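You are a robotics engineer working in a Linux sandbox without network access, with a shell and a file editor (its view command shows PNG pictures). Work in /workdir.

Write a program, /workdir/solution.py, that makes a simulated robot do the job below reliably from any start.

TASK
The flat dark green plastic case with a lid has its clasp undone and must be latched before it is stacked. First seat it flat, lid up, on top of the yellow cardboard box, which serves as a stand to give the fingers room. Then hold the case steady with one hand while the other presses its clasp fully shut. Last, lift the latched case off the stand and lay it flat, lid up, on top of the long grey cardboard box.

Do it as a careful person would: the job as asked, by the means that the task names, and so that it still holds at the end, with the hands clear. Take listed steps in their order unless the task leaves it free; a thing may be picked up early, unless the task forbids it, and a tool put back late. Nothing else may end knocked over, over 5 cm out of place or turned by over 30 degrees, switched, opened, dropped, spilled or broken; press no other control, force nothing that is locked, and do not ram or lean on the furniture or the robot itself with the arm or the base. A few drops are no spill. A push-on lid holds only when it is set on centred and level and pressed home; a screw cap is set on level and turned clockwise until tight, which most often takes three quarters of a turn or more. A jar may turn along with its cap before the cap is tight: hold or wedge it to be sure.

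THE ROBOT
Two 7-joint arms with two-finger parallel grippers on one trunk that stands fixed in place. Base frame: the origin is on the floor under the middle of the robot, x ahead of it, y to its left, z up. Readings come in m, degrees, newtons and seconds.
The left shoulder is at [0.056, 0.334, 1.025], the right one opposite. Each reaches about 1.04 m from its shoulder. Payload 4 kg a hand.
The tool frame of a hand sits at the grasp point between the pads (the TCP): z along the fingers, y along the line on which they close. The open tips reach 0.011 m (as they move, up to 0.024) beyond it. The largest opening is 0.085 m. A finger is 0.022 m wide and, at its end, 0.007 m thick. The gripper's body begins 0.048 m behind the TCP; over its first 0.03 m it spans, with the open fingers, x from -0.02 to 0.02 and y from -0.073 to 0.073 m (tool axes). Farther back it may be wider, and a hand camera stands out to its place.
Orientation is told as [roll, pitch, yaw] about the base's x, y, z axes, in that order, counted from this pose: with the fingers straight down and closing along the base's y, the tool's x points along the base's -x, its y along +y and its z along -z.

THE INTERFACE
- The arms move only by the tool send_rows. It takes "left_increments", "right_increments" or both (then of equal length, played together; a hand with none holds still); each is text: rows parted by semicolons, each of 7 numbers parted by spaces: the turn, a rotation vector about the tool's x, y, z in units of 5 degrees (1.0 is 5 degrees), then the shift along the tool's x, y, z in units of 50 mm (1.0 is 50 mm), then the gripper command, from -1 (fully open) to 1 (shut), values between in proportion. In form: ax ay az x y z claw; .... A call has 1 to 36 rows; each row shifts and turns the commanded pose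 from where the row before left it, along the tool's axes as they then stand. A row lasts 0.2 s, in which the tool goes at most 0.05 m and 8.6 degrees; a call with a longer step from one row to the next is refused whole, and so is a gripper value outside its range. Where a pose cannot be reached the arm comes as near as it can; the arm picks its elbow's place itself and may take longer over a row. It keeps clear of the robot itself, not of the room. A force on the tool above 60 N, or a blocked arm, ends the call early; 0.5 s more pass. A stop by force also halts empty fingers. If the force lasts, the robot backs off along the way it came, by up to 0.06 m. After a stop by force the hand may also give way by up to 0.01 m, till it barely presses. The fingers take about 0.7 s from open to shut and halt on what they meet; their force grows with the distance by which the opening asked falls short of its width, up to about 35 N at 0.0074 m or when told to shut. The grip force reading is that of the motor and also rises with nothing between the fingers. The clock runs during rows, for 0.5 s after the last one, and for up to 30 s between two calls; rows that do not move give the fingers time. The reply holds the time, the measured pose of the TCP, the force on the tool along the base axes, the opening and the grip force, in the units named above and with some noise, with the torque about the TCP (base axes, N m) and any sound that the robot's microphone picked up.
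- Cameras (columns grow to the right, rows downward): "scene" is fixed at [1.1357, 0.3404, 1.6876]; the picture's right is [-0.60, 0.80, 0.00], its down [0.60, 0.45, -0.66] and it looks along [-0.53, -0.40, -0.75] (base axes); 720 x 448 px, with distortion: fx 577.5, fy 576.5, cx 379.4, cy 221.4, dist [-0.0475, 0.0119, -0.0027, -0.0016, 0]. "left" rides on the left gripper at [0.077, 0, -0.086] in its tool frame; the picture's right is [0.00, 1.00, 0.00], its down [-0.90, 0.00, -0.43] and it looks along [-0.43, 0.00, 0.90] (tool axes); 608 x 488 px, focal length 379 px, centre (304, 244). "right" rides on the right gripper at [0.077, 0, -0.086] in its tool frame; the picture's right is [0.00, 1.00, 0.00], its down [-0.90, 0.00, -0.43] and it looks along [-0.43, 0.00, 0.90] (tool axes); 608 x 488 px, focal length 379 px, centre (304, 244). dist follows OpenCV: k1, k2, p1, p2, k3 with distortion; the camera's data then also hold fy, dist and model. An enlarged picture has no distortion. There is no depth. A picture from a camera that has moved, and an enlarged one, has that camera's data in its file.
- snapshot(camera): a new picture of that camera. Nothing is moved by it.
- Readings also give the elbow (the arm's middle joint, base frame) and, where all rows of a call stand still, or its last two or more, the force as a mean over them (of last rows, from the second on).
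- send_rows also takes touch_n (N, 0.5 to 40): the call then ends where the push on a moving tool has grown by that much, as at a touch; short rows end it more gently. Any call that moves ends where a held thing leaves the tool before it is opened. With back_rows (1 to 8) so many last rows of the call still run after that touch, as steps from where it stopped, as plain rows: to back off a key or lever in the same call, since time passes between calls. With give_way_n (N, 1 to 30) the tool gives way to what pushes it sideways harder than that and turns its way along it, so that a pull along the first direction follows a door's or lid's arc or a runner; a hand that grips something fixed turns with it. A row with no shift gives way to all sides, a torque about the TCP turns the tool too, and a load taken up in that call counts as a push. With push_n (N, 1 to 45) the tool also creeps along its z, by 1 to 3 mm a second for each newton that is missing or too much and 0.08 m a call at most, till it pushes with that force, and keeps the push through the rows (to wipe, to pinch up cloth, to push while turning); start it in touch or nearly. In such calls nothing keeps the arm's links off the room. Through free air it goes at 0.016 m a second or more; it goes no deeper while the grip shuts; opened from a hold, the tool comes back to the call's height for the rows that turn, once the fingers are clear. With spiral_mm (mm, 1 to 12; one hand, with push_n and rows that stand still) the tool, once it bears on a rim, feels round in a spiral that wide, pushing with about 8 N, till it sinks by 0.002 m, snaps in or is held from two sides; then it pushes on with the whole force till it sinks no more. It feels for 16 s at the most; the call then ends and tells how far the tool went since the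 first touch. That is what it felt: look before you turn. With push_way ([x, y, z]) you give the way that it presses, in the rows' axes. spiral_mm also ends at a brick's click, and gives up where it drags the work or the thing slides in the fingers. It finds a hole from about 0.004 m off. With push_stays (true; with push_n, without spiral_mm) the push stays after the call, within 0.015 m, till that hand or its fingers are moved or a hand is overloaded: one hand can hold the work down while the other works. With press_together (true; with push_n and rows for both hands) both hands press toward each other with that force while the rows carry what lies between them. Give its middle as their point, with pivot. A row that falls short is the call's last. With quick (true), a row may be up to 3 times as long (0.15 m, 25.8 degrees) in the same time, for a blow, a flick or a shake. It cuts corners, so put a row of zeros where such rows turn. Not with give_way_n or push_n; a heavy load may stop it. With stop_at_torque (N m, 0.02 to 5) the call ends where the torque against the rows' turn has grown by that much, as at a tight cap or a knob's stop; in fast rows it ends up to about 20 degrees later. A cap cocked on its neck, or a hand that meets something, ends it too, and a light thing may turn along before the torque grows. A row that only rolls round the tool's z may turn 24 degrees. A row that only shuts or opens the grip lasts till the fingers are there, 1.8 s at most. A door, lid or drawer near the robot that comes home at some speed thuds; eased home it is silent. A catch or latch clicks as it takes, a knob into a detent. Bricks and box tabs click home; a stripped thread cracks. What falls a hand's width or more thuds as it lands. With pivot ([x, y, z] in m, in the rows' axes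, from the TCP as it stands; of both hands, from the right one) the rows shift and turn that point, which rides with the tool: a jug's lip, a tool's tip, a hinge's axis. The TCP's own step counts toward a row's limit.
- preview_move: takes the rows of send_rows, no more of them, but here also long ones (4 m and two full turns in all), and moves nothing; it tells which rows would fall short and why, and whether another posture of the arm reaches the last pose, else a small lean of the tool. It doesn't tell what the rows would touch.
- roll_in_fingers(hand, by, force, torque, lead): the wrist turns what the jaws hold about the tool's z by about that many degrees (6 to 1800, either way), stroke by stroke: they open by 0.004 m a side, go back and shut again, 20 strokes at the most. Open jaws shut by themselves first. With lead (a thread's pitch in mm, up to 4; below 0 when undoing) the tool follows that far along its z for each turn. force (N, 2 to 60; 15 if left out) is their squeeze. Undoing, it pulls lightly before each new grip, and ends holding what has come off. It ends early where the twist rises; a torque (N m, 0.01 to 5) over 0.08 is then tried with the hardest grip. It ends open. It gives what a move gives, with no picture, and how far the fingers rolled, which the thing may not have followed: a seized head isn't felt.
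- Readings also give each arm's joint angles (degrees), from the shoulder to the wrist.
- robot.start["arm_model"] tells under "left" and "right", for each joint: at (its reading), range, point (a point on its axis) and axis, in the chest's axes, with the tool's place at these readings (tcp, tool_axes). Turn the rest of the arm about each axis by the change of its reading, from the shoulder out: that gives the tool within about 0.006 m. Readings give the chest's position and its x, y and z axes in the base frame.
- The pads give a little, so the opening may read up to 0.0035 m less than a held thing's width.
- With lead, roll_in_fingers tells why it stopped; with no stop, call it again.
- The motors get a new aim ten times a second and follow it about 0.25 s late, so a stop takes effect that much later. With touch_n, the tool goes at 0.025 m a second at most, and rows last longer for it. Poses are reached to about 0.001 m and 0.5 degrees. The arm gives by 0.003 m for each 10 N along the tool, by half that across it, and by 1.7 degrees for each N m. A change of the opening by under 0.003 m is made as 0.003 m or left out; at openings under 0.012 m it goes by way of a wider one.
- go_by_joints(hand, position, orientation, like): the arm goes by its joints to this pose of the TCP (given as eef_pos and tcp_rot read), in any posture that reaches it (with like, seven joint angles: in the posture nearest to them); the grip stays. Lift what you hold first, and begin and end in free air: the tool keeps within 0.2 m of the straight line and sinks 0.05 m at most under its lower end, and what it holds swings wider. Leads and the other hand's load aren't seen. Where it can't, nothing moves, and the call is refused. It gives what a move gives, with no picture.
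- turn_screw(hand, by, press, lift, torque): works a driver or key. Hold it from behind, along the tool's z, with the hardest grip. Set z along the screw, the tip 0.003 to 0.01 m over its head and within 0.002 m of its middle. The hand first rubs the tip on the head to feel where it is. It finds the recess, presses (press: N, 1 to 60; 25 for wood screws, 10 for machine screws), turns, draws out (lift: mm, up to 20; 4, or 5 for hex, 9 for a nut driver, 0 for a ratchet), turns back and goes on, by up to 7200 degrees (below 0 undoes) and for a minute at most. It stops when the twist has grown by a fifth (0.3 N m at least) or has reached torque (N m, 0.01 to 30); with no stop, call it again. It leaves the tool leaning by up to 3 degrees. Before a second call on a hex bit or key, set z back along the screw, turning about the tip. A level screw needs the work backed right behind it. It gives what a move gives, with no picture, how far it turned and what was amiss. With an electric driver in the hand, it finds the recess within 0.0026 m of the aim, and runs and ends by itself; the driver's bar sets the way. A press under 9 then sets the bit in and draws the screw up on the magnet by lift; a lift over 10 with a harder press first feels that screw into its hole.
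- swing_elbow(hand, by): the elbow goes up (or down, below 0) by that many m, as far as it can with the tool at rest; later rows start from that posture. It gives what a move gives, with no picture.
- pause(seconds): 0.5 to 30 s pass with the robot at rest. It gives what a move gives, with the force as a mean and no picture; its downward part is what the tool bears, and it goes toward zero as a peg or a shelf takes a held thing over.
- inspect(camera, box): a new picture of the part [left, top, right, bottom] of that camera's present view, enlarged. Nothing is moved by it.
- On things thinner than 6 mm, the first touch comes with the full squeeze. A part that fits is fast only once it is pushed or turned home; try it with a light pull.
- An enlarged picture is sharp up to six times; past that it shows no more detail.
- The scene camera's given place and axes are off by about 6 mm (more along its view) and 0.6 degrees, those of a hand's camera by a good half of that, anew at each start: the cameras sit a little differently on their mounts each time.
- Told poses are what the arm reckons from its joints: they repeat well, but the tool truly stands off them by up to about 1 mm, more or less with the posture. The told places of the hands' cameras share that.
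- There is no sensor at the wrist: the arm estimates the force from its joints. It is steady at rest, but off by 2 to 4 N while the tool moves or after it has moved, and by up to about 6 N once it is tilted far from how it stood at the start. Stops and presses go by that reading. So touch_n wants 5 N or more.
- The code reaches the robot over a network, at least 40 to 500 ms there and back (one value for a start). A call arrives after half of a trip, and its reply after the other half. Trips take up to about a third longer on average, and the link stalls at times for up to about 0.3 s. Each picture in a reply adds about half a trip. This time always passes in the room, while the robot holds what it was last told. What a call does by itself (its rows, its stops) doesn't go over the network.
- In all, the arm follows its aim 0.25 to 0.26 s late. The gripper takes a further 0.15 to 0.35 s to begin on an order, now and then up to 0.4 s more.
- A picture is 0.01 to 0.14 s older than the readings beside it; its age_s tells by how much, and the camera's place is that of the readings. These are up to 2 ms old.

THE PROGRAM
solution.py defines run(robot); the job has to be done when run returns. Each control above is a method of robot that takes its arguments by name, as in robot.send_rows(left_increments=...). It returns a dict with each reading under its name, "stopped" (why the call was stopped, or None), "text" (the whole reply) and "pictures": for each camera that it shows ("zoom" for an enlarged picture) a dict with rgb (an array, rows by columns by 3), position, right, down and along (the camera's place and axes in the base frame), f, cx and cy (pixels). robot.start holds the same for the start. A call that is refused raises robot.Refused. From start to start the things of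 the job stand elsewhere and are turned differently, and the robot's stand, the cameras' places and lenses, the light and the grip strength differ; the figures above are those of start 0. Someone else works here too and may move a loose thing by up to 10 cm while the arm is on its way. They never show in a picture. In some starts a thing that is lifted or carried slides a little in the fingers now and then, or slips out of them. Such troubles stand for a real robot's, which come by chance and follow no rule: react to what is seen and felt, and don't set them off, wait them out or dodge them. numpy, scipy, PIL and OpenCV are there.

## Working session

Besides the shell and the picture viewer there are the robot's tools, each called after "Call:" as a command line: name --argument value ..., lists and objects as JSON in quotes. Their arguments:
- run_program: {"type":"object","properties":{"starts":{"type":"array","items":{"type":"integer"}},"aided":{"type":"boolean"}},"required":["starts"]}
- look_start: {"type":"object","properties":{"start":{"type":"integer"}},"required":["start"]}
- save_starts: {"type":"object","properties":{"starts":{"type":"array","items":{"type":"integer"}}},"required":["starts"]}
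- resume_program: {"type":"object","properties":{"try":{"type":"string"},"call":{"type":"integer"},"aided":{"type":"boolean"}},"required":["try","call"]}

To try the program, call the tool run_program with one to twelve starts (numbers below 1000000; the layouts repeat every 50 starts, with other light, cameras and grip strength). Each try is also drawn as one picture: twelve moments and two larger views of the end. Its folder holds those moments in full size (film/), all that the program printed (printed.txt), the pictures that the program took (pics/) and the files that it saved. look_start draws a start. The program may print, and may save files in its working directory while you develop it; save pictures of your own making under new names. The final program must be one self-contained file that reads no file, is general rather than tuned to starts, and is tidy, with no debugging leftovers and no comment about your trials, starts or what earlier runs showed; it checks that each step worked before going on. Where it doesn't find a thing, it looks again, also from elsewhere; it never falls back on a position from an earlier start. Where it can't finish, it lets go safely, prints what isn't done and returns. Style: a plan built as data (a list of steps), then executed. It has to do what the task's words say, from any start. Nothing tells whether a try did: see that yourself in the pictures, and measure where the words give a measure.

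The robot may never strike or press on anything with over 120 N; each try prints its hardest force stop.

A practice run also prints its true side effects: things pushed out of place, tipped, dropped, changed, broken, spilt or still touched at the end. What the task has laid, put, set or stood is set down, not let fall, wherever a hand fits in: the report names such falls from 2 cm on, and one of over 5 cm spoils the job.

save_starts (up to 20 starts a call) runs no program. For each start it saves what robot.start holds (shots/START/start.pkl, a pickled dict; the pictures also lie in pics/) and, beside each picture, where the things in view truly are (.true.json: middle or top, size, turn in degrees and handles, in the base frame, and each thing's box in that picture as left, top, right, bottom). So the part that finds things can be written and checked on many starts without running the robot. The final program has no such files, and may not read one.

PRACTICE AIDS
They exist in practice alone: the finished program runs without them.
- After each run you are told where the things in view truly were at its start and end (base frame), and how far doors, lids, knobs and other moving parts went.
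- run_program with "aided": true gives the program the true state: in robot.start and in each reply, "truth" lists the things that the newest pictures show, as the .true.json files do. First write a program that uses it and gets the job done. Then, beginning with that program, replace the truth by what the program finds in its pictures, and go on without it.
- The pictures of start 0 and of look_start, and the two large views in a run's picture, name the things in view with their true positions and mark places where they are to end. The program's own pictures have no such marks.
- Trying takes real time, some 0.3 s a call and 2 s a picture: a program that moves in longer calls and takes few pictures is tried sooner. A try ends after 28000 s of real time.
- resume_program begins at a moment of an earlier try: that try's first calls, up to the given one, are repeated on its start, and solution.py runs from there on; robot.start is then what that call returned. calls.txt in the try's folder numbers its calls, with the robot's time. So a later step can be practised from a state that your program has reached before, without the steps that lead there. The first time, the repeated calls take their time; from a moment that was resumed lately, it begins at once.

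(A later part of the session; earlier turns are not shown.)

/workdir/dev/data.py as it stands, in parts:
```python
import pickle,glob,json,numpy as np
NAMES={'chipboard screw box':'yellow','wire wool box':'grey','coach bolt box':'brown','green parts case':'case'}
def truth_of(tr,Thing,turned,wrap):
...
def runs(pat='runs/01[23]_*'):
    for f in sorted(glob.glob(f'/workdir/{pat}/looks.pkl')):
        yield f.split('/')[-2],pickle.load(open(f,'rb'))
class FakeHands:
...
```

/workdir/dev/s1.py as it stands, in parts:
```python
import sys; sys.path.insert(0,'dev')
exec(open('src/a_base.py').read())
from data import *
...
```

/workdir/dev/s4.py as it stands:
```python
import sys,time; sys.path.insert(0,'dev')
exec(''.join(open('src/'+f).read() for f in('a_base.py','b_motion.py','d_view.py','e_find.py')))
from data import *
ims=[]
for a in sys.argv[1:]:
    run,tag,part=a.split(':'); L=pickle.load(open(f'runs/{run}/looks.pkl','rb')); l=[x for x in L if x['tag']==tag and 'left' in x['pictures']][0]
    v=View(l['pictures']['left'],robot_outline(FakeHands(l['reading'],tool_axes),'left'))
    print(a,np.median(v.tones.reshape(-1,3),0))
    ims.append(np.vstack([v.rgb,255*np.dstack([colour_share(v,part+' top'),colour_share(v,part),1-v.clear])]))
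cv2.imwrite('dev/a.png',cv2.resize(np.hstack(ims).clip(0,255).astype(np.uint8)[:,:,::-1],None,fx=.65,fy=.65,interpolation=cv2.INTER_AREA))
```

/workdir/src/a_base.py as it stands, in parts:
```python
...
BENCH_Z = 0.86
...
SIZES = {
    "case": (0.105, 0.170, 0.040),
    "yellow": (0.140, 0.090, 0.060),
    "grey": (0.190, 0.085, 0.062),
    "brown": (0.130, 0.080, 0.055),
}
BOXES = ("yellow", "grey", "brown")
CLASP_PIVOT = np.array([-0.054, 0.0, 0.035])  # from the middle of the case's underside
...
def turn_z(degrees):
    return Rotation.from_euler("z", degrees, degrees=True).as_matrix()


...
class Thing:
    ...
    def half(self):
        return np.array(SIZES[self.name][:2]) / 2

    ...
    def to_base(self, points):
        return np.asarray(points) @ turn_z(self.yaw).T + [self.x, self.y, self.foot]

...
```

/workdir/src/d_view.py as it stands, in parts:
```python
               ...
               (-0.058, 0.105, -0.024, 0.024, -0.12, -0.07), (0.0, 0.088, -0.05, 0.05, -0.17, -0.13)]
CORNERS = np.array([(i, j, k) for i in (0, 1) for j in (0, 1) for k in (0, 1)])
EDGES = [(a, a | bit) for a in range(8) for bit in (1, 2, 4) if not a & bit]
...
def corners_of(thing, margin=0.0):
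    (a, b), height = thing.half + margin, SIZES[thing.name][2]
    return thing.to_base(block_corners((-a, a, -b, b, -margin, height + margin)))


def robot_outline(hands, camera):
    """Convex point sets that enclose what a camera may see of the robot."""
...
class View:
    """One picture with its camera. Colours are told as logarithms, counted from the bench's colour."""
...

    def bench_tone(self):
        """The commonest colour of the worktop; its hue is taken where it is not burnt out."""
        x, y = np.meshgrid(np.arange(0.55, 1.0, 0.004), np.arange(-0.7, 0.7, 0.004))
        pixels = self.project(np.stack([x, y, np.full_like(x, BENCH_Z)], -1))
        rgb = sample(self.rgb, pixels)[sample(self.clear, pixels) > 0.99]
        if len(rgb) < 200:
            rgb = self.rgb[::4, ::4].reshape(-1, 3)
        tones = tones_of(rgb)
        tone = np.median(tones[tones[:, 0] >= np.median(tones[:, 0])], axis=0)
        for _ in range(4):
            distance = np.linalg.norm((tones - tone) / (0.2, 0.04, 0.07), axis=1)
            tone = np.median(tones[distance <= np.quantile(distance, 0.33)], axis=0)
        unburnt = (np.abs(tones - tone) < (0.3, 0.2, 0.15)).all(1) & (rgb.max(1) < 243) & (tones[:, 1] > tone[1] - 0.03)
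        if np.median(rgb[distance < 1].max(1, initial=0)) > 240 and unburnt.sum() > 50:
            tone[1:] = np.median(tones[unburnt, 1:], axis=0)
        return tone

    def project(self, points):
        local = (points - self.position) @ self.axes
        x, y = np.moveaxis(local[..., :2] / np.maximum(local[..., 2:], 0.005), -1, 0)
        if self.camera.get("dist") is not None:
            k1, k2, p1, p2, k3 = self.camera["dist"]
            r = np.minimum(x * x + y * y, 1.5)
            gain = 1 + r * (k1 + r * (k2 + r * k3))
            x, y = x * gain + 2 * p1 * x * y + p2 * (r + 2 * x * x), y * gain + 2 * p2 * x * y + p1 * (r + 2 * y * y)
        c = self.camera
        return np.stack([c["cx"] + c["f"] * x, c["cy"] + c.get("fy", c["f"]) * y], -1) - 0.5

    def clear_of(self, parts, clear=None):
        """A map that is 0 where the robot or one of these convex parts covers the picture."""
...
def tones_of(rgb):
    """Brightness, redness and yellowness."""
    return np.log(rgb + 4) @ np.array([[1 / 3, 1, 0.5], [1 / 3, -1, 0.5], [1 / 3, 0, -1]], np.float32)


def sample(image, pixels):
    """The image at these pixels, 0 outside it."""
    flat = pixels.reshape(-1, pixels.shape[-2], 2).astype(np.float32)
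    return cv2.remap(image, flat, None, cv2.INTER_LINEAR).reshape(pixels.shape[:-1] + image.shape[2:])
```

View /workdir/dev/a.png

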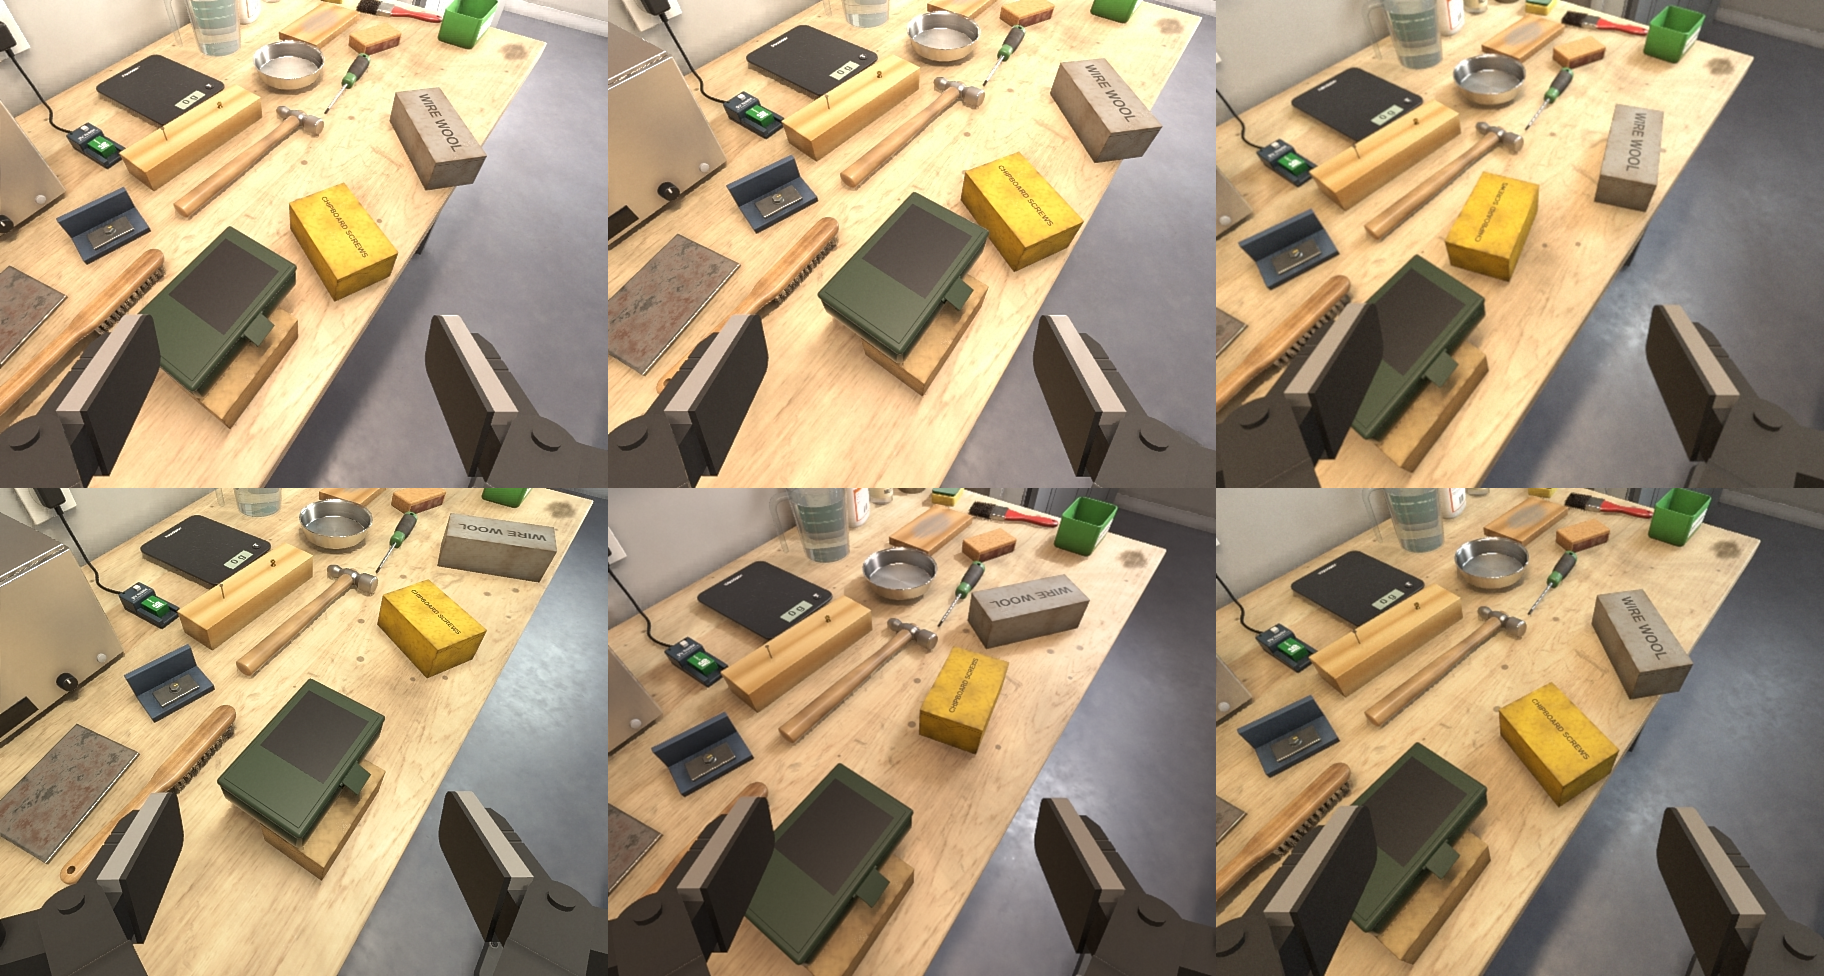

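```bash
cd /workdir && cat > dev/s6.py <<'E'
import sys; sys.path.insert(0,'dev')
exec(''.join(open('src/'+f).read() for f in('a_base.py','b_motion.py','d_view.py')))
from data import *
from multiprocessing import Pool
cv2.setNumThreads(1)
def one(f):
    rng=np.random.default_rng(0); L=pickle.load(open(f,'rb')); name=f.split('/')[-2]; out=[]
    T={}
    for l in L[:4]: T.update({k:v for k,v in truth_of(l['truth'],Thing,turned,wrap).items() if k not in T})
    for l in L:
        T.update(truth_of(l['truth'],Thing,turned,wrap))
        for cam,p in l['pictures'].items():
            if cam=='right' or (cam=='left' and l['tag']=='start'): continue
            v=View(p,robot_outline(FakeHands(l['reading'],tool_axes),cam)); b=v.bench_tone(); raw=v.tones+b
            things=[T[n] for n in SIZES]; rec=dict(run=name,tag=l['tag'],cam=cam,bench=b)
            for t in things:
                cl=v.clear_of([corners_of(o,0.012) for o in things if o is not t and (o.name=='case' or (t.name!='case' and np.linalg.norm(o.xy-v.position[:2])<np.linalg.norm(t.xy-v.position[:2])))])
                H=SIZES[t.name][2]; g=rng.uniform(-.75,.75,(200,2))
                faces={'top':np.c_[g*t.half,np.full(200,H)]}
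                for ax in(0,1):
                    for sg in(-1,1):
                        n=np.zeros(3); n[ax]=sg; P=np.zeros((200,3)); P[:,ax]=sg*t.half[ax]; P[:,1-ax]=g[:,0]*t.half[1-ax]; P[:,2]=H/2+g[:,1]*H*.35
                        d=v.position-t.to_base(P.mean(0))
                        if (turn_z(t.yaw)@n)@d/np.linalg.norm(d)>0.3: faces[f'side{ax}']=P
                for k,P in faces.items():
                    u=v.project(t.to_base(P))[None]; ok=sample(cl,u)[0]>.99; c=sample(raw,u)[0]; key=t.name+' '+k
                    sel={key:ok} if key!='case top' else {'case label':ok&(P[:,1]<0.0)&(P[:,1]>-0.05)&(abs(P[:,0])<0.025),'case green':ok&(P[:,1]>0.045)}
                    for kk,s in sel.items():
                        if s.sum()>15: rec[kk]=np.median(c[s],0)
            out.append(rec)
    return out
if __name__=='__main__':
    R=sum(Pool(2).map(one,sorted(glob.glob('/workdir/runs/01[2345]_*/looks.pkl'))),[])
    pickle.dump(R,open('dev/s6.pkl','wb'))
    np.set_printoptions(suppress=True,precision=2,linewidth=200)
    for cam in('left','scene'):
      for k in('case green','case label','case side0','case side1','grey top','grey side0','grey side1','yellow top','brown top','brown side0','brown side1'):
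        S=[r for r in R if k in r and r['cam']==cam]; a=np.array([r[k] for r in S]); b=np.array([r['bench'] for r in S])
        print(cam,k.ljust(12),len(S),'abs',np.median(a,0),a.std(0),'rel',np.median(a-b,0),(a-b).std(0),'range',(a-b).min(0),(a-b).max(0),'half',(a-.5*b).std(0))
    for r in R:
        if r['run'] in('014_start7','014_start17') and r['cam']=='left': print(r['run'],r['tag'],r['bench'],*[(k,r[k]-r['bench']) for k in('case green','case label','grey top') if k in r])
E
python dev/s6.py
```

```text
left case green   434 abs [ 4.3  -0.06  0.24] [0.14 0.05 0.07] rel [-0.88 -0.24 -0.14] [0.07 0.03 0.03] range [-1.09 -0.31 -0.19] [-0.63 -0.11  0.04] half [0.1  0.04 0.04]
left case label   458 abs [4.09 0.09 0.13] [0.15 0.05 0.07] rel [-1.09 -0.09 -0.24] [0.09 0.02 0.04] range [-1.37 -0.16 -0.33] [-0.84  0.03 -0.01] half [0.11 0.03 0.05]
left case side0   264 abs [ 3.71 -0.02  0.34] [0.18 0.08 0.1 ] rel [-1.47 -0.19 -0.03] [0.15 0.06 0.07] range [-1.82 -0.28 -0.17] [-0.92  0.07  0.23] half [0.16 0.07 0.08]
left case side1   22 abs [3.76 0.   0.35] [0.16 0.09 0.1 ] rel [-1.42 -0.16  0.  ] [0.12 0.06 0.05] range [-1.68 -0.26 -0.1 ] [-1.25 -0.05  0.09] half [0.13 0.07 0.07]
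left grey top     419 abs [5.06 0.08 0.15] [0.12 0.04 0.06] rel [-0.15 -0.09 -0.2 ] [0.07 0.02 0.04] range [-0.46 -0.14 -0.3 ] [ 0.08 -0.01 -0.02] half [0.08 0.03 0.04]
left grey side0   228 abs [4.37 0.18 0.33] [0.11 0.04 0.07] rel [-0.83 -0.   -0.03] [0.11 0.02 0.05] range [-1.13 -0.1  -0.2 ] [-0.63  0.1   0.18] half [0.1  0.03 0.05]
left grey side1   240 abs [4.47 0.16 0.33] [0.16 0.05 0.09] rel [-0.71 -0.   -0.03] [0.09 0.03 0.06] range [-0.96 -0.07 -0.15] [-0.43  0.11  0.19] half [0.12 0.04 0.07]
left yellow top   245 abs [4.94 0.23 1.08] [0.12 0.05 0.1 ] rel [-0.26  0.06  0.73] [0.08 0.03 0.08] range [-0.72 -0.12  0.44] [-0.01  0.11  0.89] half [0.09 0.04 0.08]
left brown top    55 abs [5.02 0.23 0.55] [0.23 0.05 0.1 ] rel [-0.16  0.06  0.19] [0.21 0.02 0.06] range [-1.16 -0.08 -0.22] [0.07 0.1  0.31] half [0.22 0.03 0.07]
left brown side0  10 abs [4.53 0.3  0.64] [0.09 0.04 0.07] rel [-0.66  0.12  0.28] [0.08 0.01 0.03] range [-0.79  0.09  0.25] [-0.52  0.14  0.33] half [0.07 0.02 0.05]
left brown side1  23 abs [4.25 0.35 0.75] [0.15 0.03 0.03] rel [-0.86  0.13  0.31] [0.1  0.02 0.04] range [-1.02  0.08  0.21] [-0.59  0.16  0.38] half [0.11 0.02 0.03]
scene case green   149 abs [ 4.48 -0.05  0.21] [0.19 0.06 0.08] rel [-0.82 -0.22 -0.14] [0.16 0.06 0.09] range [-1.28 -0.3  -0.38] [-0.4  -0.07  0.13] half [0.17 0.05 0.08]
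scene case label   143 abs [4.24 0.09 0.13] [0.2  0.06 0.07] rel [-1.07 -0.1  -0.23] [0.18 0.06 0.09] range [-1.45 -0.21 -0.41] [-0.61  0.06  0.05] half [0.18 0.05 0.07]
scene case side0   64 abs [3.95 0.03 0.4 ] [0.3  0.09 0.18] rel [-1.3  -0.1   0.05] [0.29 0.1  0.19] range [-1.94 -0.26 -0.4 ] [-0.13  0.11  0.7 ] half [0.29 0.09 0.18]
scene case side1   91 abs [3.9  0.03 0.41] [0.2  0.1  0.16] rel [-1.42 -0.12  0.09] [0.21 0.09 0.15] range [-1.72 -0.25 -0.2 ] [-0.5   0.2   0.59] half [0.2  0.09 0.15]
scene grey top     129 abs [5.17 0.09 0.16] [0.16 0.05 0.06] rel [-0.12 -0.09 -0.19] [0.12 0.03 0.06] range [-0.74 -0.13 -0.3 ] [ 0.03  0.   -0.  ] half [0.13 0.03 0.05]
scene grey side0   81 abs [4.51 0.16 0.33] [0.22 0.05 0.06] rel [-0.76  0.   -0.02] [0.24 0.04 0.08] range [-1.13 -0.05 -0.13] [-0.26  0.14  0.26] half [0.22 0.04 0.06]
scene grey side1   81 abs [4.61 0.14 0.29] [0.21 0.06 0.11] rel [-0.71  0.02 -0.  ] [0.21 0.06 0.11] range [-0.91 -0.09 -0.21] [-0.14  0.14  0.28] half [0.2  0.06 0.11]
scene yellow top   85 abs [5.02 0.2  0.99] [0.21 0.07 0.14] rel [-0.26  0.05  0.65] [0.18 0.05 0.1 ] range [-0.98 -0.12  0.43] [-0.14  0.19  1.03] half [0.18 0.05 0.11]
scene brown top    99 abs [5.1  0.22 0.55] [0.12 0.05 0.05] rel [-0.17  0.05  0.18] [0.07 0.03 0.05] range [-0.35 -0.02  0.12] [-0.07  0.12  0.35] half [0.08 0.03 0.04]
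scene brown side0  52 abs [4.5  0.33 0.71] [0.23 0.06 0.09] rel [-0.79  0.14  0.31] [0.2  0.05 0.09] range [-1.07  0.06  0.18] [-0.42  0.25  0.52] half [0.21 0.05 0.09]
scene brown side1  60 abs [4.41 0.34 0.73] [0.14 0.04 0.09] rel [-0.9   0.17  0.37] [0.09 0.04 0.1 ] range [-1.01  0.08  0.14] [-0.58  0.22  0.51] half [0.11 0.04 0.09]
014_start17 survey [5.42 0.1  0.23] ('case label', array([-1.22,  0.03, -0.01], dtype=float32)) ('grey top', array([-0.15, -0.02, -0.06], dtype=float32))
014_start17 calA [5.29 0.14 0.32] ('case green', array([-0.86, -0.12, -0.03], dtype=float32)) ('case label', array([-1.14, -0.02, -0.11], dtype=float32)) ('grey top', array([-0.12, -0.07, -0.18], dtype=float32))
014_start17 calB [5.19 0.21 0.45] ('case green', array([-0.75, -0.2 , -0.14], dtype=float32)) ('case label', array([-0.94, -0.08, -0.22], dtype=float32))
014_start17 calC [5.07 0.23 0.49] ('case green', array([-0.83, -0.29, -0.16], dtype=float32)) ('case label', array([-1.07, -0.09, -0.25], dtype=float32))
014_start17 case [5.34 0.19 0.4 ] ('case green', array([-0.96, -0.19, -0.1 ], dtype=float32)) ('case label', array([-1.23, -0.07, -0.19], dtype=float32)) ('grey top', array([-0.14, -0.12, -0.25], dtype=float32))
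014_start17 yellow-target [5.32 0.13 0.32] ('case label', array([-1.09, -0.  , -0.08], dtype=float32)) ('grey top', array([-0.18, -0.06, -0.16], dtype=float32))
014_start17 grey-target [5.34 0.16 0.35] ('grey top', array([-0.21, -0.07, -0.16], dtype=float32))
014_start7 survey [5.45 0.12 0.21] ('case label', array([-1.08,  0.01, -0.04], dtype=float32)) ('grey top', array([-0.13, -0.01, -0.02], dtype=float32))
014_start7 calA [5.4  0.19 0.38] ('case green', array([-0.68, -0.17, -0.15], dtype=float32)) ('case label', array([-0.93, -0.08, -0.22], dtype=float32)) ('grey top', array([-0.12, -0.09, -0.21], dtype=float32))
014_start7 calB [5.41 0.21 0.41] ('case green', array([-0.77, -0.21, -0.17], dtype=float32)) ('case label', array([-0.94, -0.09, -0.24], dtype=float32))
014_start7 calC [5.2  0.21 0.42] ('case green', array([-0.82, -0.27, -0.14], dtype=float32)) ('case label', array([-1.04, -0.08, -0.24], dtype=float32))
014_start7 case [5.46 0.11 0.2 ] ('case green', array([-0.77, -0.11,  0.04], dtype=float32)) ('case label', array([-0.98,  0.  , -0.04], dtype=float32)) ('grey top', array([-0.13, -0.01, -0.02], dtype=float32))
014_start7 yellow-target [5.42 0.15 0.3 ] ('grey top', array([-0.16, -0.04, -0.1 ], dtype=float32))
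014_start7 grey-target [5.33 0.18 0.38] ('grey top', array([-0.18, -0.07, -0.19], dtype=float32))
```

```bash
cd /workdir && python - <<'E'
s=open('src/d_view.py').read()
a=s.index('    def bench_tone'); b=s.index('    def project')
s=s[:a]+'''    def bench_tone(self):
        """The commonest colour of the worktop; its hue is taken where it is not burnt out."""
        x, y = np.meshgrid(np.arange(0.55, 1.0, 0.004), np.arange(-0.7, 0.7, 0.004))
        pixels = self.project(np.stack([x, y, np.full_like(x, BENCH_Z)], -1))
        rgb = sample(self.rgb, pixels)[sample(self.clear, pixels) > 0.99]
        tones = tones_of(rgb)
        wooden = (np.abs(tones - WOOD) < (0.6, 0.16, 0.24)).all(1)
        if wooden.sum() < 200:
            return WOOD
        brightness = np.quantile(tones[wooden, 0], 0.6)
        unburnt = tones[wooden & (rgb.max(1) <= max(238, np.quantile(rgb[wooden].max(1), 0.15)))]
        hue = np.median(unburnt[unburnt[:, 0] > np.quantile(unburnt[:, 0], 0.3), 1:], axis=0)
        return np.float32([brightness, *hue])

'''+s[b:]
s=s.replace('CORNERS = np','WOOD = np.float32([5.2, 0.18, 0.39])  # tones of bare wood in neutral light\nCORNERS = np',1)
open('src/d_view.py','w').write(s)
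E
python dev/s6.py | cut -c1-200
```

```text
left case green   434 abs [ 4.3  -0.06  0.24] [0.14 0.05 0.07] rel [-0.87 -0.24 -0.14] [0.07 0.03 0.03] range [-1.1  -0.31 -0.19] [-0.61 -0.15 -0.04] half [0.1  0.04 0.04]
left case label   458 abs [4.09 0.09 0.13] [0.15 0.05 0.07] rel [-1.08 -0.09 -0.24] [0.09 0.02 0.03] range [-1.37 -0.16 -0.32] [-0.81 -0.03 -0.11] half [0.11 0.03 0.04]
left case side0   264 abs [ 3.71 -0.02  0.34] [0.18 0.08 0.1 ] rel [-1.46 -0.19 -0.04] [0.15 0.06 0.07] range [-1.82 -0.28 -0.17] [-0.87  0.05  0.15] half [0.16 0.07 0.08]
left case side1   22 abs [3.76 0.   0.35] [0.16 0.09 0.1 ] rel [-1.4  -0.16  0.  ] [0.11 0.06 0.06] range [-1.64 -0.26 -0.1 ] [-1.24 -0.05  0.11] half [0.12 0.07 0.08]
left grey top     419 abs [5.06 0.08 0.15] [0.12 0.04 0.06] rel [-0.14 -0.09 -0.2 ] [0.06 0.02 0.03] range [-0.44 -0.14 -0.3 ] [ 0.04 -0.04 -0.11] half [0.08 0.02 0.04]
left grey side0   228 abs [4.37 0.18 0.33] [0.11 0.04 0.07] rel [-0.81 -0.   -0.03] [0.11 0.02 0.05] range [-1.1  -0.11 -0.22] [-0.61  0.04  0.06] half [0.1  0.03 0.05]
left grey side1   240 abs [4.47 0.16 0.33] [0.16 0.05 0.09] rel [-0.7  -0.   -0.04] [0.09 0.03 0.05] range [-0.93 -0.07 -0.15] [-0.42  0.06  0.09] half [0.12 0.04 0.07]
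left yellow top   245 abs [4.94 0.23 1.08] [0.12 0.05 0.1 ] rel [-0.25  0.06  0.73] [0.08 0.03 0.08] range [-0.69 -0.12  0.46] [-0.06  0.1   0.85] half [0.09 0.04 0.08]
left brown top    55 abs [5.02 0.23 0.55] [0.23 0.05 0.1 ] rel [-0.14  0.06  0.2 ] [0.21 0.02 0.06] range [-1.14 -0.09 -0.22] [0.07 0.09 0.23] half [0.22 0.03 0.07]
left brown side0  10 abs [4.53 0.3  0.64] [0.09 0.04 0.07] rel [-0.65  0.12  0.28] [0.09 0.01 0.03] range [-0.77  0.08  0.24] [-0.49  0.14  0.33] half [0.08 0.02 0.05]
left brown side1  23 abs [4.25 0.35 0.75] [0.15 0.03 0.03] rel [-0.85  0.13  0.32] [0.1  0.02 0.04] range [-0.99  0.08  0.21] [-0.61  0.16  0.39] half [0.11 0.02 0.04]
scene case green   149 abs [ 4.48 -0.05  0.21] [0.19 0.06 0.08] rel [-0.8  -0.23 -0.15] [0.15 0.04 0.08] range [-1.11 -0.3  -0.37] [-0.4  -0.11  0.05] half [0.17 0.05 0.07]
scene case label   143 abs [4.24 0.09 0.13] [0.2  0.06 0.07] rel [-1.06 -0.1  -0.24] [0.18 0.04 0.07] range [-1.35 -0.22 -0.43] [-0.59 -0.   -0.07] half [0.19 0.05 0.07]
scene case side0   64 abs [3.95 0.03 0.4 ] [0.3  0.09 0.18] rel [-1.27 -0.13  0.04] [0.28 0.09 0.18] range [-1.77 -0.27 -0.36] [-0.18  0.07  0.7 ] half [0.29 0.09 0.18]
scene case side1   91 abs [3.9  0.03 0.41] [0.2  0.1  0.16] rel [-1.41 -0.12  0.09] [0.22 0.09 0.14] range [-1.68 -0.25 -0.2 ] [-0.48  0.15  0.57] half [0.21 0.09 0.15]
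scene grey top     129 abs [5.17 0.09 0.16] [0.16 0.05 0.06] rel [-0.11 -0.1  -0.21] [0.13 0.02 0.05] range [-0.72 -0.13 -0.29] [ 0.09 -0.03 -0.09] half [0.14 0.03 0.05]
scene grey side0   81 abs [4.51 0.16 0.33] [0.22 0.05 0.06] rel [-0.77  0.   -0.02] [0.23 0.02 0.05] range [-1.14 -0.05 -0.12] [-0.23  0.07  0.09] half [0.22 0.03 0.05]
scene grey side1   81 abs [4.61 0.14 0.29] [0.21 0.06 0.11] rel [-0.68  0.   -0.02] [0.22 0.05 0.09] range [-0.89 -0.09 -0.2 ] [-0.16  0.08  0.12] half [0.21 0.05 0.1 ]
scene yellow top   85 abs [5.02 0.2  0.99] [0.21 0.07 0.14] rel [-0.24  0.05  0.64] [0.18 0.06 0.12] range [-0.87 -0.17  0.36] [-0.03  0.13  0.99] half [0.19 0.06 0.12]
scene brown top    99 abs [5.1  0.22 0.55] [0.12 0.05 0.05] rel [-0.15  0.05  0.18] [0.07 0.03 0.03] range [-0.31 -0.06  0.13] [-0.03  0.1   0.28] half [0.08 0.03 0.03]
scene brown side0  52 abs [4.5  0.33 0.71] [0.23 0.06 0.09] rel [-0.74  0.14  0.3 ] [0.22 0.04 0.08] range [-1.06  0.06  0.19] [-0.43  0.2   0.47] half [0.22 0.05 0.08]
scene brown side1  60 abs [4.41 0.34 0.73] [0.14 0.04 0.09] rel [-0.88  0.18  0.37] [0.08 0.04 0.09] range [-0.98  0.07  0.12] [-0.6   0.21  0.44] half [0.1  0.04 0.09]
014_start17 survey [5.38 0.17 0.37] ('case label', array([-1.18, -0.04, -0.14], dtype=float32)) ('grey top', array([-0.1 , -0.09, -0.19], dtype=float32))
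014_start17 calA [5.24 0.17 0.37] ('case green', array([-0.81, -0.15, -0.08], dtype=float32)) ('case label', array([-1.08, -0.05, -0.16], dtype=float32)) ('grey top', array([-0.07, -0.1 , -0.22], dtyp
014_start17 calB [5.27 0.21 0.46] ('case green', array([-0.83, -0.21, -0.15], dtype=float32)) ('case label', array([-1.02, -0.08, -0.23], dtype=float32))
014_start17 calC [5.11 0.22 0.49] ('case green', array([-0.87, -0.28, -0.15], dtype=float32)) ('case label', array([-1.12, -0.08, -0.24], dtype=float32))
014_start17 case [5.28 0.19 0.41] ('case green', array([-0.9 , -0.19, -0.11], dtype=float32)) ('case label', array([-1.17, -0.08, -0.2 ], dtype=float32)) ('grey top', array([-0.08, -0.12, -0.26], dtyp
014_start17 yellow-target [5.28 0.16 0.35] ('case label', array([-1.05, -0.03, -0.11], dtype=float32)) ('grey top', array([-0.15, -0.08, -0.19], dtype=float32))
014_start17 grey-target [5.32 0.15 0.34] ('grey top', array([-0.19, -0.06, -0.15], dtype=float32))
014_start7 survey [5.38 0.16 0.32] ('case label', array([-1.  , -0.04, -0.15], dtype=float32)) ('grey top', array([-0.06, -0.06, -0.13], dtype=float32))
014_start7 calA [5.37 0.19 0.38] ('case green', array([-0.65, -0.17, -0.16], dtype=float32)) ('case label', array([-0.91, -0.08, -0.22], dtype=float32)) ('grey top', array([-0.09, -0.1 , -0.21], dtype
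014_start7 calB [5.36 0.22 0.43] ('case green', array([-0.72, -0.22, -0.19], dtype=float32)) ('case label', array([-0.89, -0.1 , -0.26], dtype=float32))
014_start7 calC [5.23 0.22 0.43] ('case green', array([-0.85, -0.28, -0.15], dtype=float32)) ('case label', array([-1.07, -0.09, -0.25], dtype=float32))
014_start7 case [5.38 0.16 0.29] ('case green', array([-0.68, -0.16, -0.05], dtype=float32)) ('case label', array([-0.89, -0.05, -0.13], dtype=float32)) ('grey top', array([-0.04, -0.06, -0.11], dtype
014_start7 yellow-target [5.39 0.17 0.34] ('grey top', array([-0.13, -0.06, -0.14], dtype=float32))
014_start7 grey-target [5.31 0.18 0.38] ('grey top', array([-0.16, -0.07, -0.18], dtype=float32))
```

```bash
cd /workdir && python - <<'E'
import sys; sys.path.insert(0,'dev')
from data import *
seen={}
for name,L in runs('runs/01[2345]_*'):
    for l in L:
        for t in l['truth']:
            seen.setdefault(t['name'],[]).append((name,t))
for k,v in seen.items(): print(k,len(v),v[0][1])
E
grep -h -i "tub" -r runs/*/printed.txt | head; sed -i 's/"brown top": .*/"brown top": ((-0.18, 0.055, 0.19), (0.22, 0.04, 0.05)),/; s/"brown side": .*/"brown side": ((-0.78, 0.14, 0.32), (0.27, 0.05, 0.075)),/' src/e_find.py; python dev/s4.py 014_start14:case:brown 015_start3:case:brown 015_start13:case:brown 014_start7:case:brown
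```

```text
green parts case 615 {'name': 'green parts case', 'centre': [0.769, 0.215, 0.93], 'size': [0.17, 0.108, 0.03], 'yaw': -90.0, 'tilt': 0, 'foot_top_z': [0.915, 0.945]}
chipboard screw box 615 {'name': 'chipboard screw box', 'centre': [0.794, -0.027, 0.89], 'size': [0.14, 0.09, 0.06], 'yaw': 16.0, 'tilt': 0, 'foot_top_z': [0.86, 0.92]}
green case clasp 614 {'name': 'green case clasp', 'centre': [0.705, 0.215, 0.949], 'handles': [[0.698, 0.215, 0.948]], 'moves': 'turns', 'axis': [0.0, 1.0, 0.0], 'pivot': [0.716, 0.215, 0.95], 'now': 70.0, 'shut_open': [0.0, 80.0]}
wire wool box 615 {'name': 'wire wool box', 'centre': [0.821, -0.394, 0.891], 'size': [0.19, 0.085, 0.062], 'yaw': -98.0, 'tilt': 0, 'foot_top_z': [0.86, 0.922]}
coach bolt box 540 {'name': 'coach bolt box', 'centre': [0.73, 0.235, 0.887], 'size': [0.13, 0.08, 0.055], 'yaw': -90.0, 'tilt': 0, 'foot_top_z': [0.86, 0.915]}
green case lid 597 {'name': 'green case lid', 'centre': [0.77, 0.215, 0.95], 'handles': [[0.718, 0.26, 0.95]], 'moves': 'turns', 'axis': [0.0, 1.0, 0.0], 'pivot': [0.823, 0.215, 0.945], 'now': -0.0, 'shut_open': [0.0, 170.0]}
wire brush 336 {'name': 'wire brush', 'centre': [0.906, 0.32, 0.88], 'size': [0.266, 0.03, 0.04], 'yaw': -88.0, 'tilt': 0, 'foot_top_z': [0.86, 0.9], 'handles': [[0.903, 0.396, 0.893]]}
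bracket bolt 127 {'name': 'bracket bolt', 'centre': [1.007, 0.202, 0.882], 'moves': 'turns', 'axis': [0.0, 0.0, -1.0], 'pivot': [1.007, 0.202, 0.88], 'now': 0.0, 'shut_open': [0.0, 200.0]}
clamp bracket 123 {'name': 'clamp bracket', 'centre': [1.015, 0.2, 0.885], 'size': [0.1, 0.06, 0.05], 'yaw': -107.0, 'tilt': 0, 'foot_top_z': [0.86, 0.91]}
hammer 442 {'name': 'hammer', 'centre': [0.948, -0.04, 0.876], 'size': [0.31, 0.106, 0.031], 'yaw': -93.0, 'tilt': 0, 'foot_top_z': [0.86, 0.891], 'handles': [[0.952, 0.029, 0.873]]}
started nail 191 {'name': 'started nail', 'centre': [1.06, 0.03, 0.911], 'moves': 'slides', 'axis': [0.0, 0.0, -1.0], 'now': 0.0, 'shut_open': [0.0, 0.024]}
left workbench drawer 12 {'name': 'left workbench drawer', 'centre': [0.879, 0.419, 0.735], 'handles': [[0.646, 0.419, 0.758]], 'moves': 'slides', 'axis': [-1.0, 0.0, 0.0], 'now': 0.0, 'shut_open': [0.0, 0.544]}
pine batten 242 {'name': 'pine batten', 'centre': [1.055, -0.03, 0.882], 'size': [0.26, 0.07, 0.045], 'yaw': -95.0, 'tilt': 0, 'foot_top_z': [0.86, 0.905]}
started screw 258 {'name': 'started screw', 'centre': [1.05, -0.09, 0.902], 'moves': 'turns', 'axis': [0.0, 0.0, -1.0], 'pivot': [1.05, -0.09, 0.91], 'now': 0.0, 'shut_open': [0.0, 1656.0]}
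steel plate 45 {'name': 'steel plate', 'centre': [1.02, 0.39, 0.863], 'size': [0.16, 0.11, 0.006], 'yaw': -81.0, 'tilt': 0, 'foot_top_z': [0.86, 0.866]}
ultrasonic bath power button 23 {'name': 'ultrasonic bath power button', 'centre': [1.137, 0.225, 0.886], 'handles': [[1.135, 0.225, 0.886]], 'moves': 'slides', 'axis': [1.0, 0.0, 0.0], 'now': -0.0, 'shut_open': [0.0, 0.002]}
ultrasonic bath timer knob 21 {'name': 'ultrasonic bath timer knob', 'centre': [1.131, 0.286, 0.892], 'handles': [[1.129, 0.286, 0.892]], 'moves': 'turns', 'axis': [1.0, 0.0, 0.0], 'pivot': [1.139, 0.286, 0.892], 'now': 0.0, 'shut_open': [0.0, 270.0]}
cross screwdriver 368 {'name': 'cross screwdriver', 'centre': [0.925, -0.33, 0.875], 'size': [0.204, 0.034, 0.031], 'yaw': 98.0, 'tilt': 0, 'foot_top_z': [0.86, 0.891], 'handles': [[0.933, -0.386, 0.875]]}
steel parts dish 196 {'name': 'steel parts dish', 'centre': [1.05, -0.3, 0.881], 'size': [0.15, 0.146, 0.042], 'yaw': -90.0, 'tilt': 0, 'foot_top_z': [0.86, 0.902]}
sanding block 119 {'name': 'sanding block', 'centre': [0.965, -0.525, 0.875], 'size': [0.11, 0.062, 0.03], 'yaw': -114.0, 'tilt': 0, 'foot_top_z': [0.86, 0.89]}
parts scale tare button 40 {'name': 'parts scale tare button', 'centre': [1.144, -0.155, 0.879], 'handles': [[1.144, -0.155, 0.881]], 'moves': 'slides', 'axis': [0.0, 0.0, -1.0], 'now': -0.0, 'shut_open': [0.0, 0.002]}
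spent battery tub 86 {'name': 'spent battery tub', 'centre': [0.81, -0.69, 0.895], 'size': [0.12, 0.09, 0.07], 'yaw': -90.0, 'tilt': 0, 'foot_top_z': [0.86, 0.93]}
oak board 11 {'name': 'oak board', 'centre': [1.115, -0.52, 0.869], 'size': [0.2, 0.11, 0.018], 'yaw': -90.0, 'tilt': 0, 'foot_top_z': [0.86, 0.878]}
paint brush 14 {'name': 'paint brush', 'centre': [0.99, -0.7, 0.868], 'size': [0.22, 0.051, 0.017], 'yaw': 13.0, 'tilt': 0, 'foot_top_z': [0.86, 0.877], 'handles': [[0.927, -0.715, 0.868]]}
right workbench drawer 98 {'name': 'right workbench drawer', 'centre': [0.879, -0.319, 0.735], 'handles': [[0.646, -0.319, 0.758]], 'moves': 'slides', 'axis': [-1.0, 0.0, 0.0], 'now': 0.0, 'shut_open': [0.0, 0.544]}
big nut 112 {'name': 'big nut', 'centre': [0.65, 0.48, 0.864], 'size': [0.019, 0.016, 0.008], 'yaw': -50.0, 'tilt': 0, 'foot_top_z': [0.86, 0.868]}
long bolt 62 {'name': 'long bolt', 'centre': [0.692, 0.531, 0.865], 'size': [0.045, 0.015, 0.013], 'yaw': 20.0, 'tilt': 3, 'foot_top_z': [0.858, 0.873]}
green battery 1 {'name': 'green battery', 'centre': [1.119, 0.09, 0.879], 'size': [0.038, 0.026, 0.017], 'yaw': 0.0, 'tilt': 0, 'foot_top_z': [0.87, 0.887]}
sprocket 3 {'name': 'sprocket', 'centre': [0.85, 0.56, 0.868], 'size': [0.064, 0.064, 0.017], 'yaw': -90.0, 'tilt': 0, 'foot_top_z': [0.86, 0.877]}
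014_start14:case:brown [-3.6849284e-01  1.4591217e-04 -2.0372391e-02]
015_start3:case:brown [-0.26623178 -0.04566669 -0.06744051]
015_start13:case:brown [-0.38671088 -0.02510357 -0.07326078]
014_start7:case:brown [-0.25303578 -0.05643034 -0.01899529]
```

View /workdir/dev/a.png

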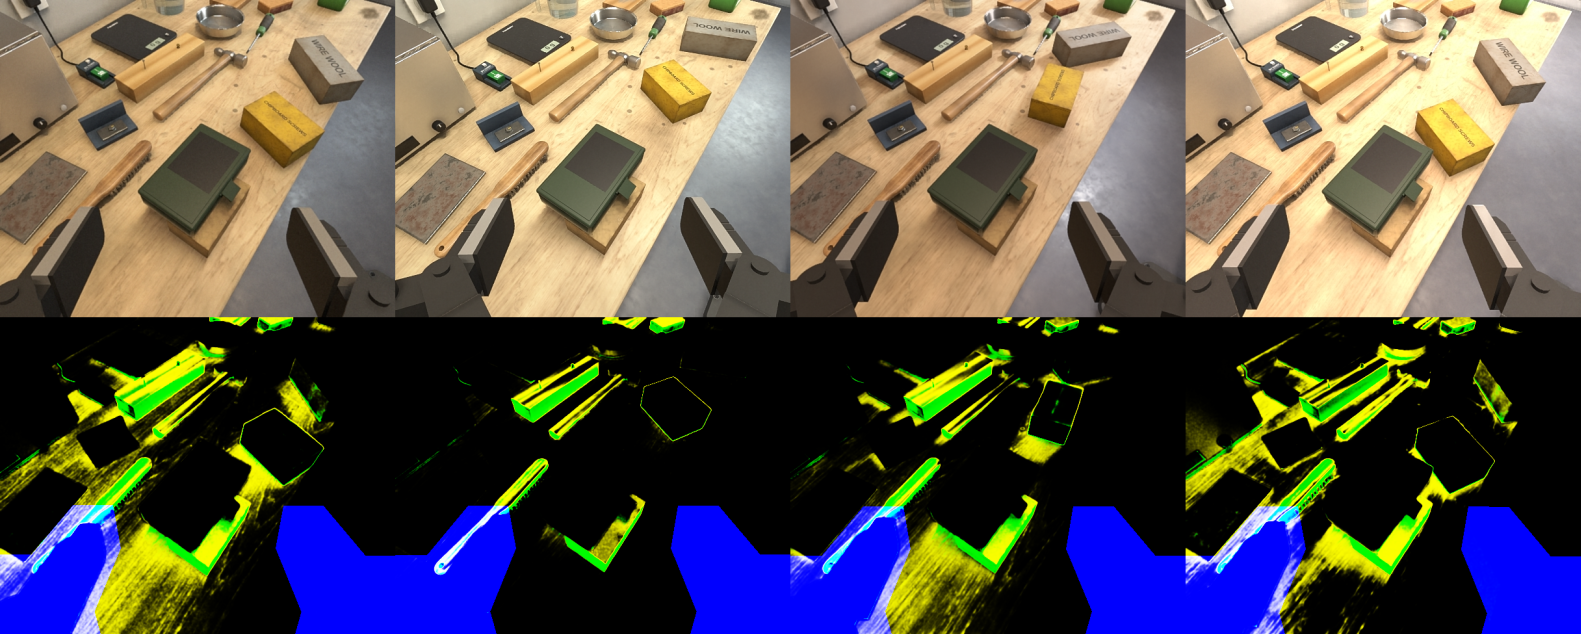

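```bash
cd /workdir && python - <<'E'
import re
s=open('src/a_base.py').read()
s=s.replace('''    "brown": (0.130, 0.080, 0.055),
''','''    "brown": (0.130, 0.080, 0.055),
    "tub": (0.120, 0.090, 0.070),
''').replace('BOXES = ("yellow", "grey", "brown")','BOXES = ("yellow", "grey", "brown")')
open('src/a_base.py','w').write(s)
s=open('dev/data.py').read()
s=s.replace("'green parts case':'case'}","'green parts case':'case','spent battery tub':'tub'}")
open('dev/data.py','w').write(s)
E
cat > dev/s7.py <<'E'
import sys; sys.path.insert(0,'dev')
exec(''.join(open('src/'+f).read() for f in('a_base.py','b_motion.py','d_view.py','e_find.py')))
from data import *
np.set_printoptions(suppress=True,precision=2,linewidth=200)
C=[];ims=[]
for name,L in runs('runs/01[45]_*'):
    T={}
    for l in L: T.update(truth_of(l['truth'],Thing,turned,wrap))
    l=L[-1]; v=View(l['pictures']['left'],robot_outline(FakeHands(l['reading'],tool_axes),'left'))
    if 'tub' not in T: print(name,'no tub'); continue
    t=T['tub']; print(name,t)
    m=(1-v.clear_of([corners_of(t,-0.01)],np.ones_like(v.clear)))*v.clear>.5
    C.append(v.tones[m][::5]); im=v.rgb.copy(); u=v.project(corners_of(t))
    c=np.clip(u.mean(0).astype(int),60,[548,428]); im=cv2.resize(im[c[1]-60:c[1]+60,c[0]-60:c[0]+60],None,fx=2.5,fy=2.5)
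    for a,b in EDGES: cv2.line(im,tuple(((u[a]-c+60.5)*2.5).astype(int)),tuple(((u[b]-c+60.5)*2.5).astype(int)),(255,0,255))
    ims.append(im)
C=np.vstack(C); print(np.percentile(C,[2,16,50,84,98],axis=0))
cv2.imwrite('dev/a.png',np.vstack([np.hstack(ims[:5]),np.hstack(ims[5:10])]).astype(np.uint8)[:,:,::-1])
E
python dev/s7.py
```

```text
014_start12 Thing(name='tub', x=0.71, y=-0.69, yaw=-90.0, foot=0.86)
014_start13 Thing(name='tub', x=0.76, y=-0.64, yaw=-90.0, foot=0.86)
014_start14 Thing(name='tub', x=0.81, y=-0.64, yaw=-90.0, foot=0.86)
014_start15 Thing(name='tub', x=0.81, y=-0.64, yaw=-90.0, foot=0.86)
014_start16 Thing(name='tub', x=0.71, y=-0.69, yaw=-90.0, foot=0.86)
014_start17 Thing(name='tub', x=0.81, y=-0.64, yaw=-90.0, foot=0.86)
014_start18 Thing(name='tub', x=0.76, y=-0.69, yaw=-90.0, foot=0.86)
014_start19 Thing(name='tub', x=0.81, y=-0.69, yaw=-90.0, foot=0.86)
014_start3 Thing(name='tub', x=0.76, y=-0.69, yaw=-90.0, foot=0.86)
014_start7 Thing(name='tub', x=0.81, y=-0.69, yaw=-90.0, foot=0.86)
014_start8 Thing(name='tub', x=0.71, y=-0.69, yaw=-90.0, foot=0.86)
014_start9 Thing(name='tub', x=0.76, y=-0.69, yaw=-90.0, foot=0.86)
015_start13 Thing(name='tub', x=0.76, y=-0.64, yaw=-90.0, foot=0.86)
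015_start14 Thing(name='tub', x=0.81, y=-0.64, yaw=-90.0, foot=0.86)
015_start16 Thing(name='tub', x=0.71, y=-0.69, yaw=-90.0, foot=0.86)
015_start17 Thing(name='tub', x=0.81, y=-0.64, yaw=-90.0, foot=0.86)
015_start22 Thing(name='tub', x=0.76, y=-0.69, yaw=-90.0, foot=0.86)
015_start25 Thing(name='tub', x=0.76, y=-0.64, yaw=-90.0, foot=0.86)
015_start28 Thing(name='tub', x=0.81, y=-0.64, yaw=-90.0, foot=0.86)
015_start3 Thing(name='tub', x=0.76, y=-0.69, yaw=-90.0, foot=0.86)
[[-1.48 -0.8  -0.25]
 [-1.24 -0.75  0.1 ]
 [-0.99 -0.63  0.25]
 [-0.74 -0.54  0.32]
 [ 0.13 -0.2   0.4 ]]
```

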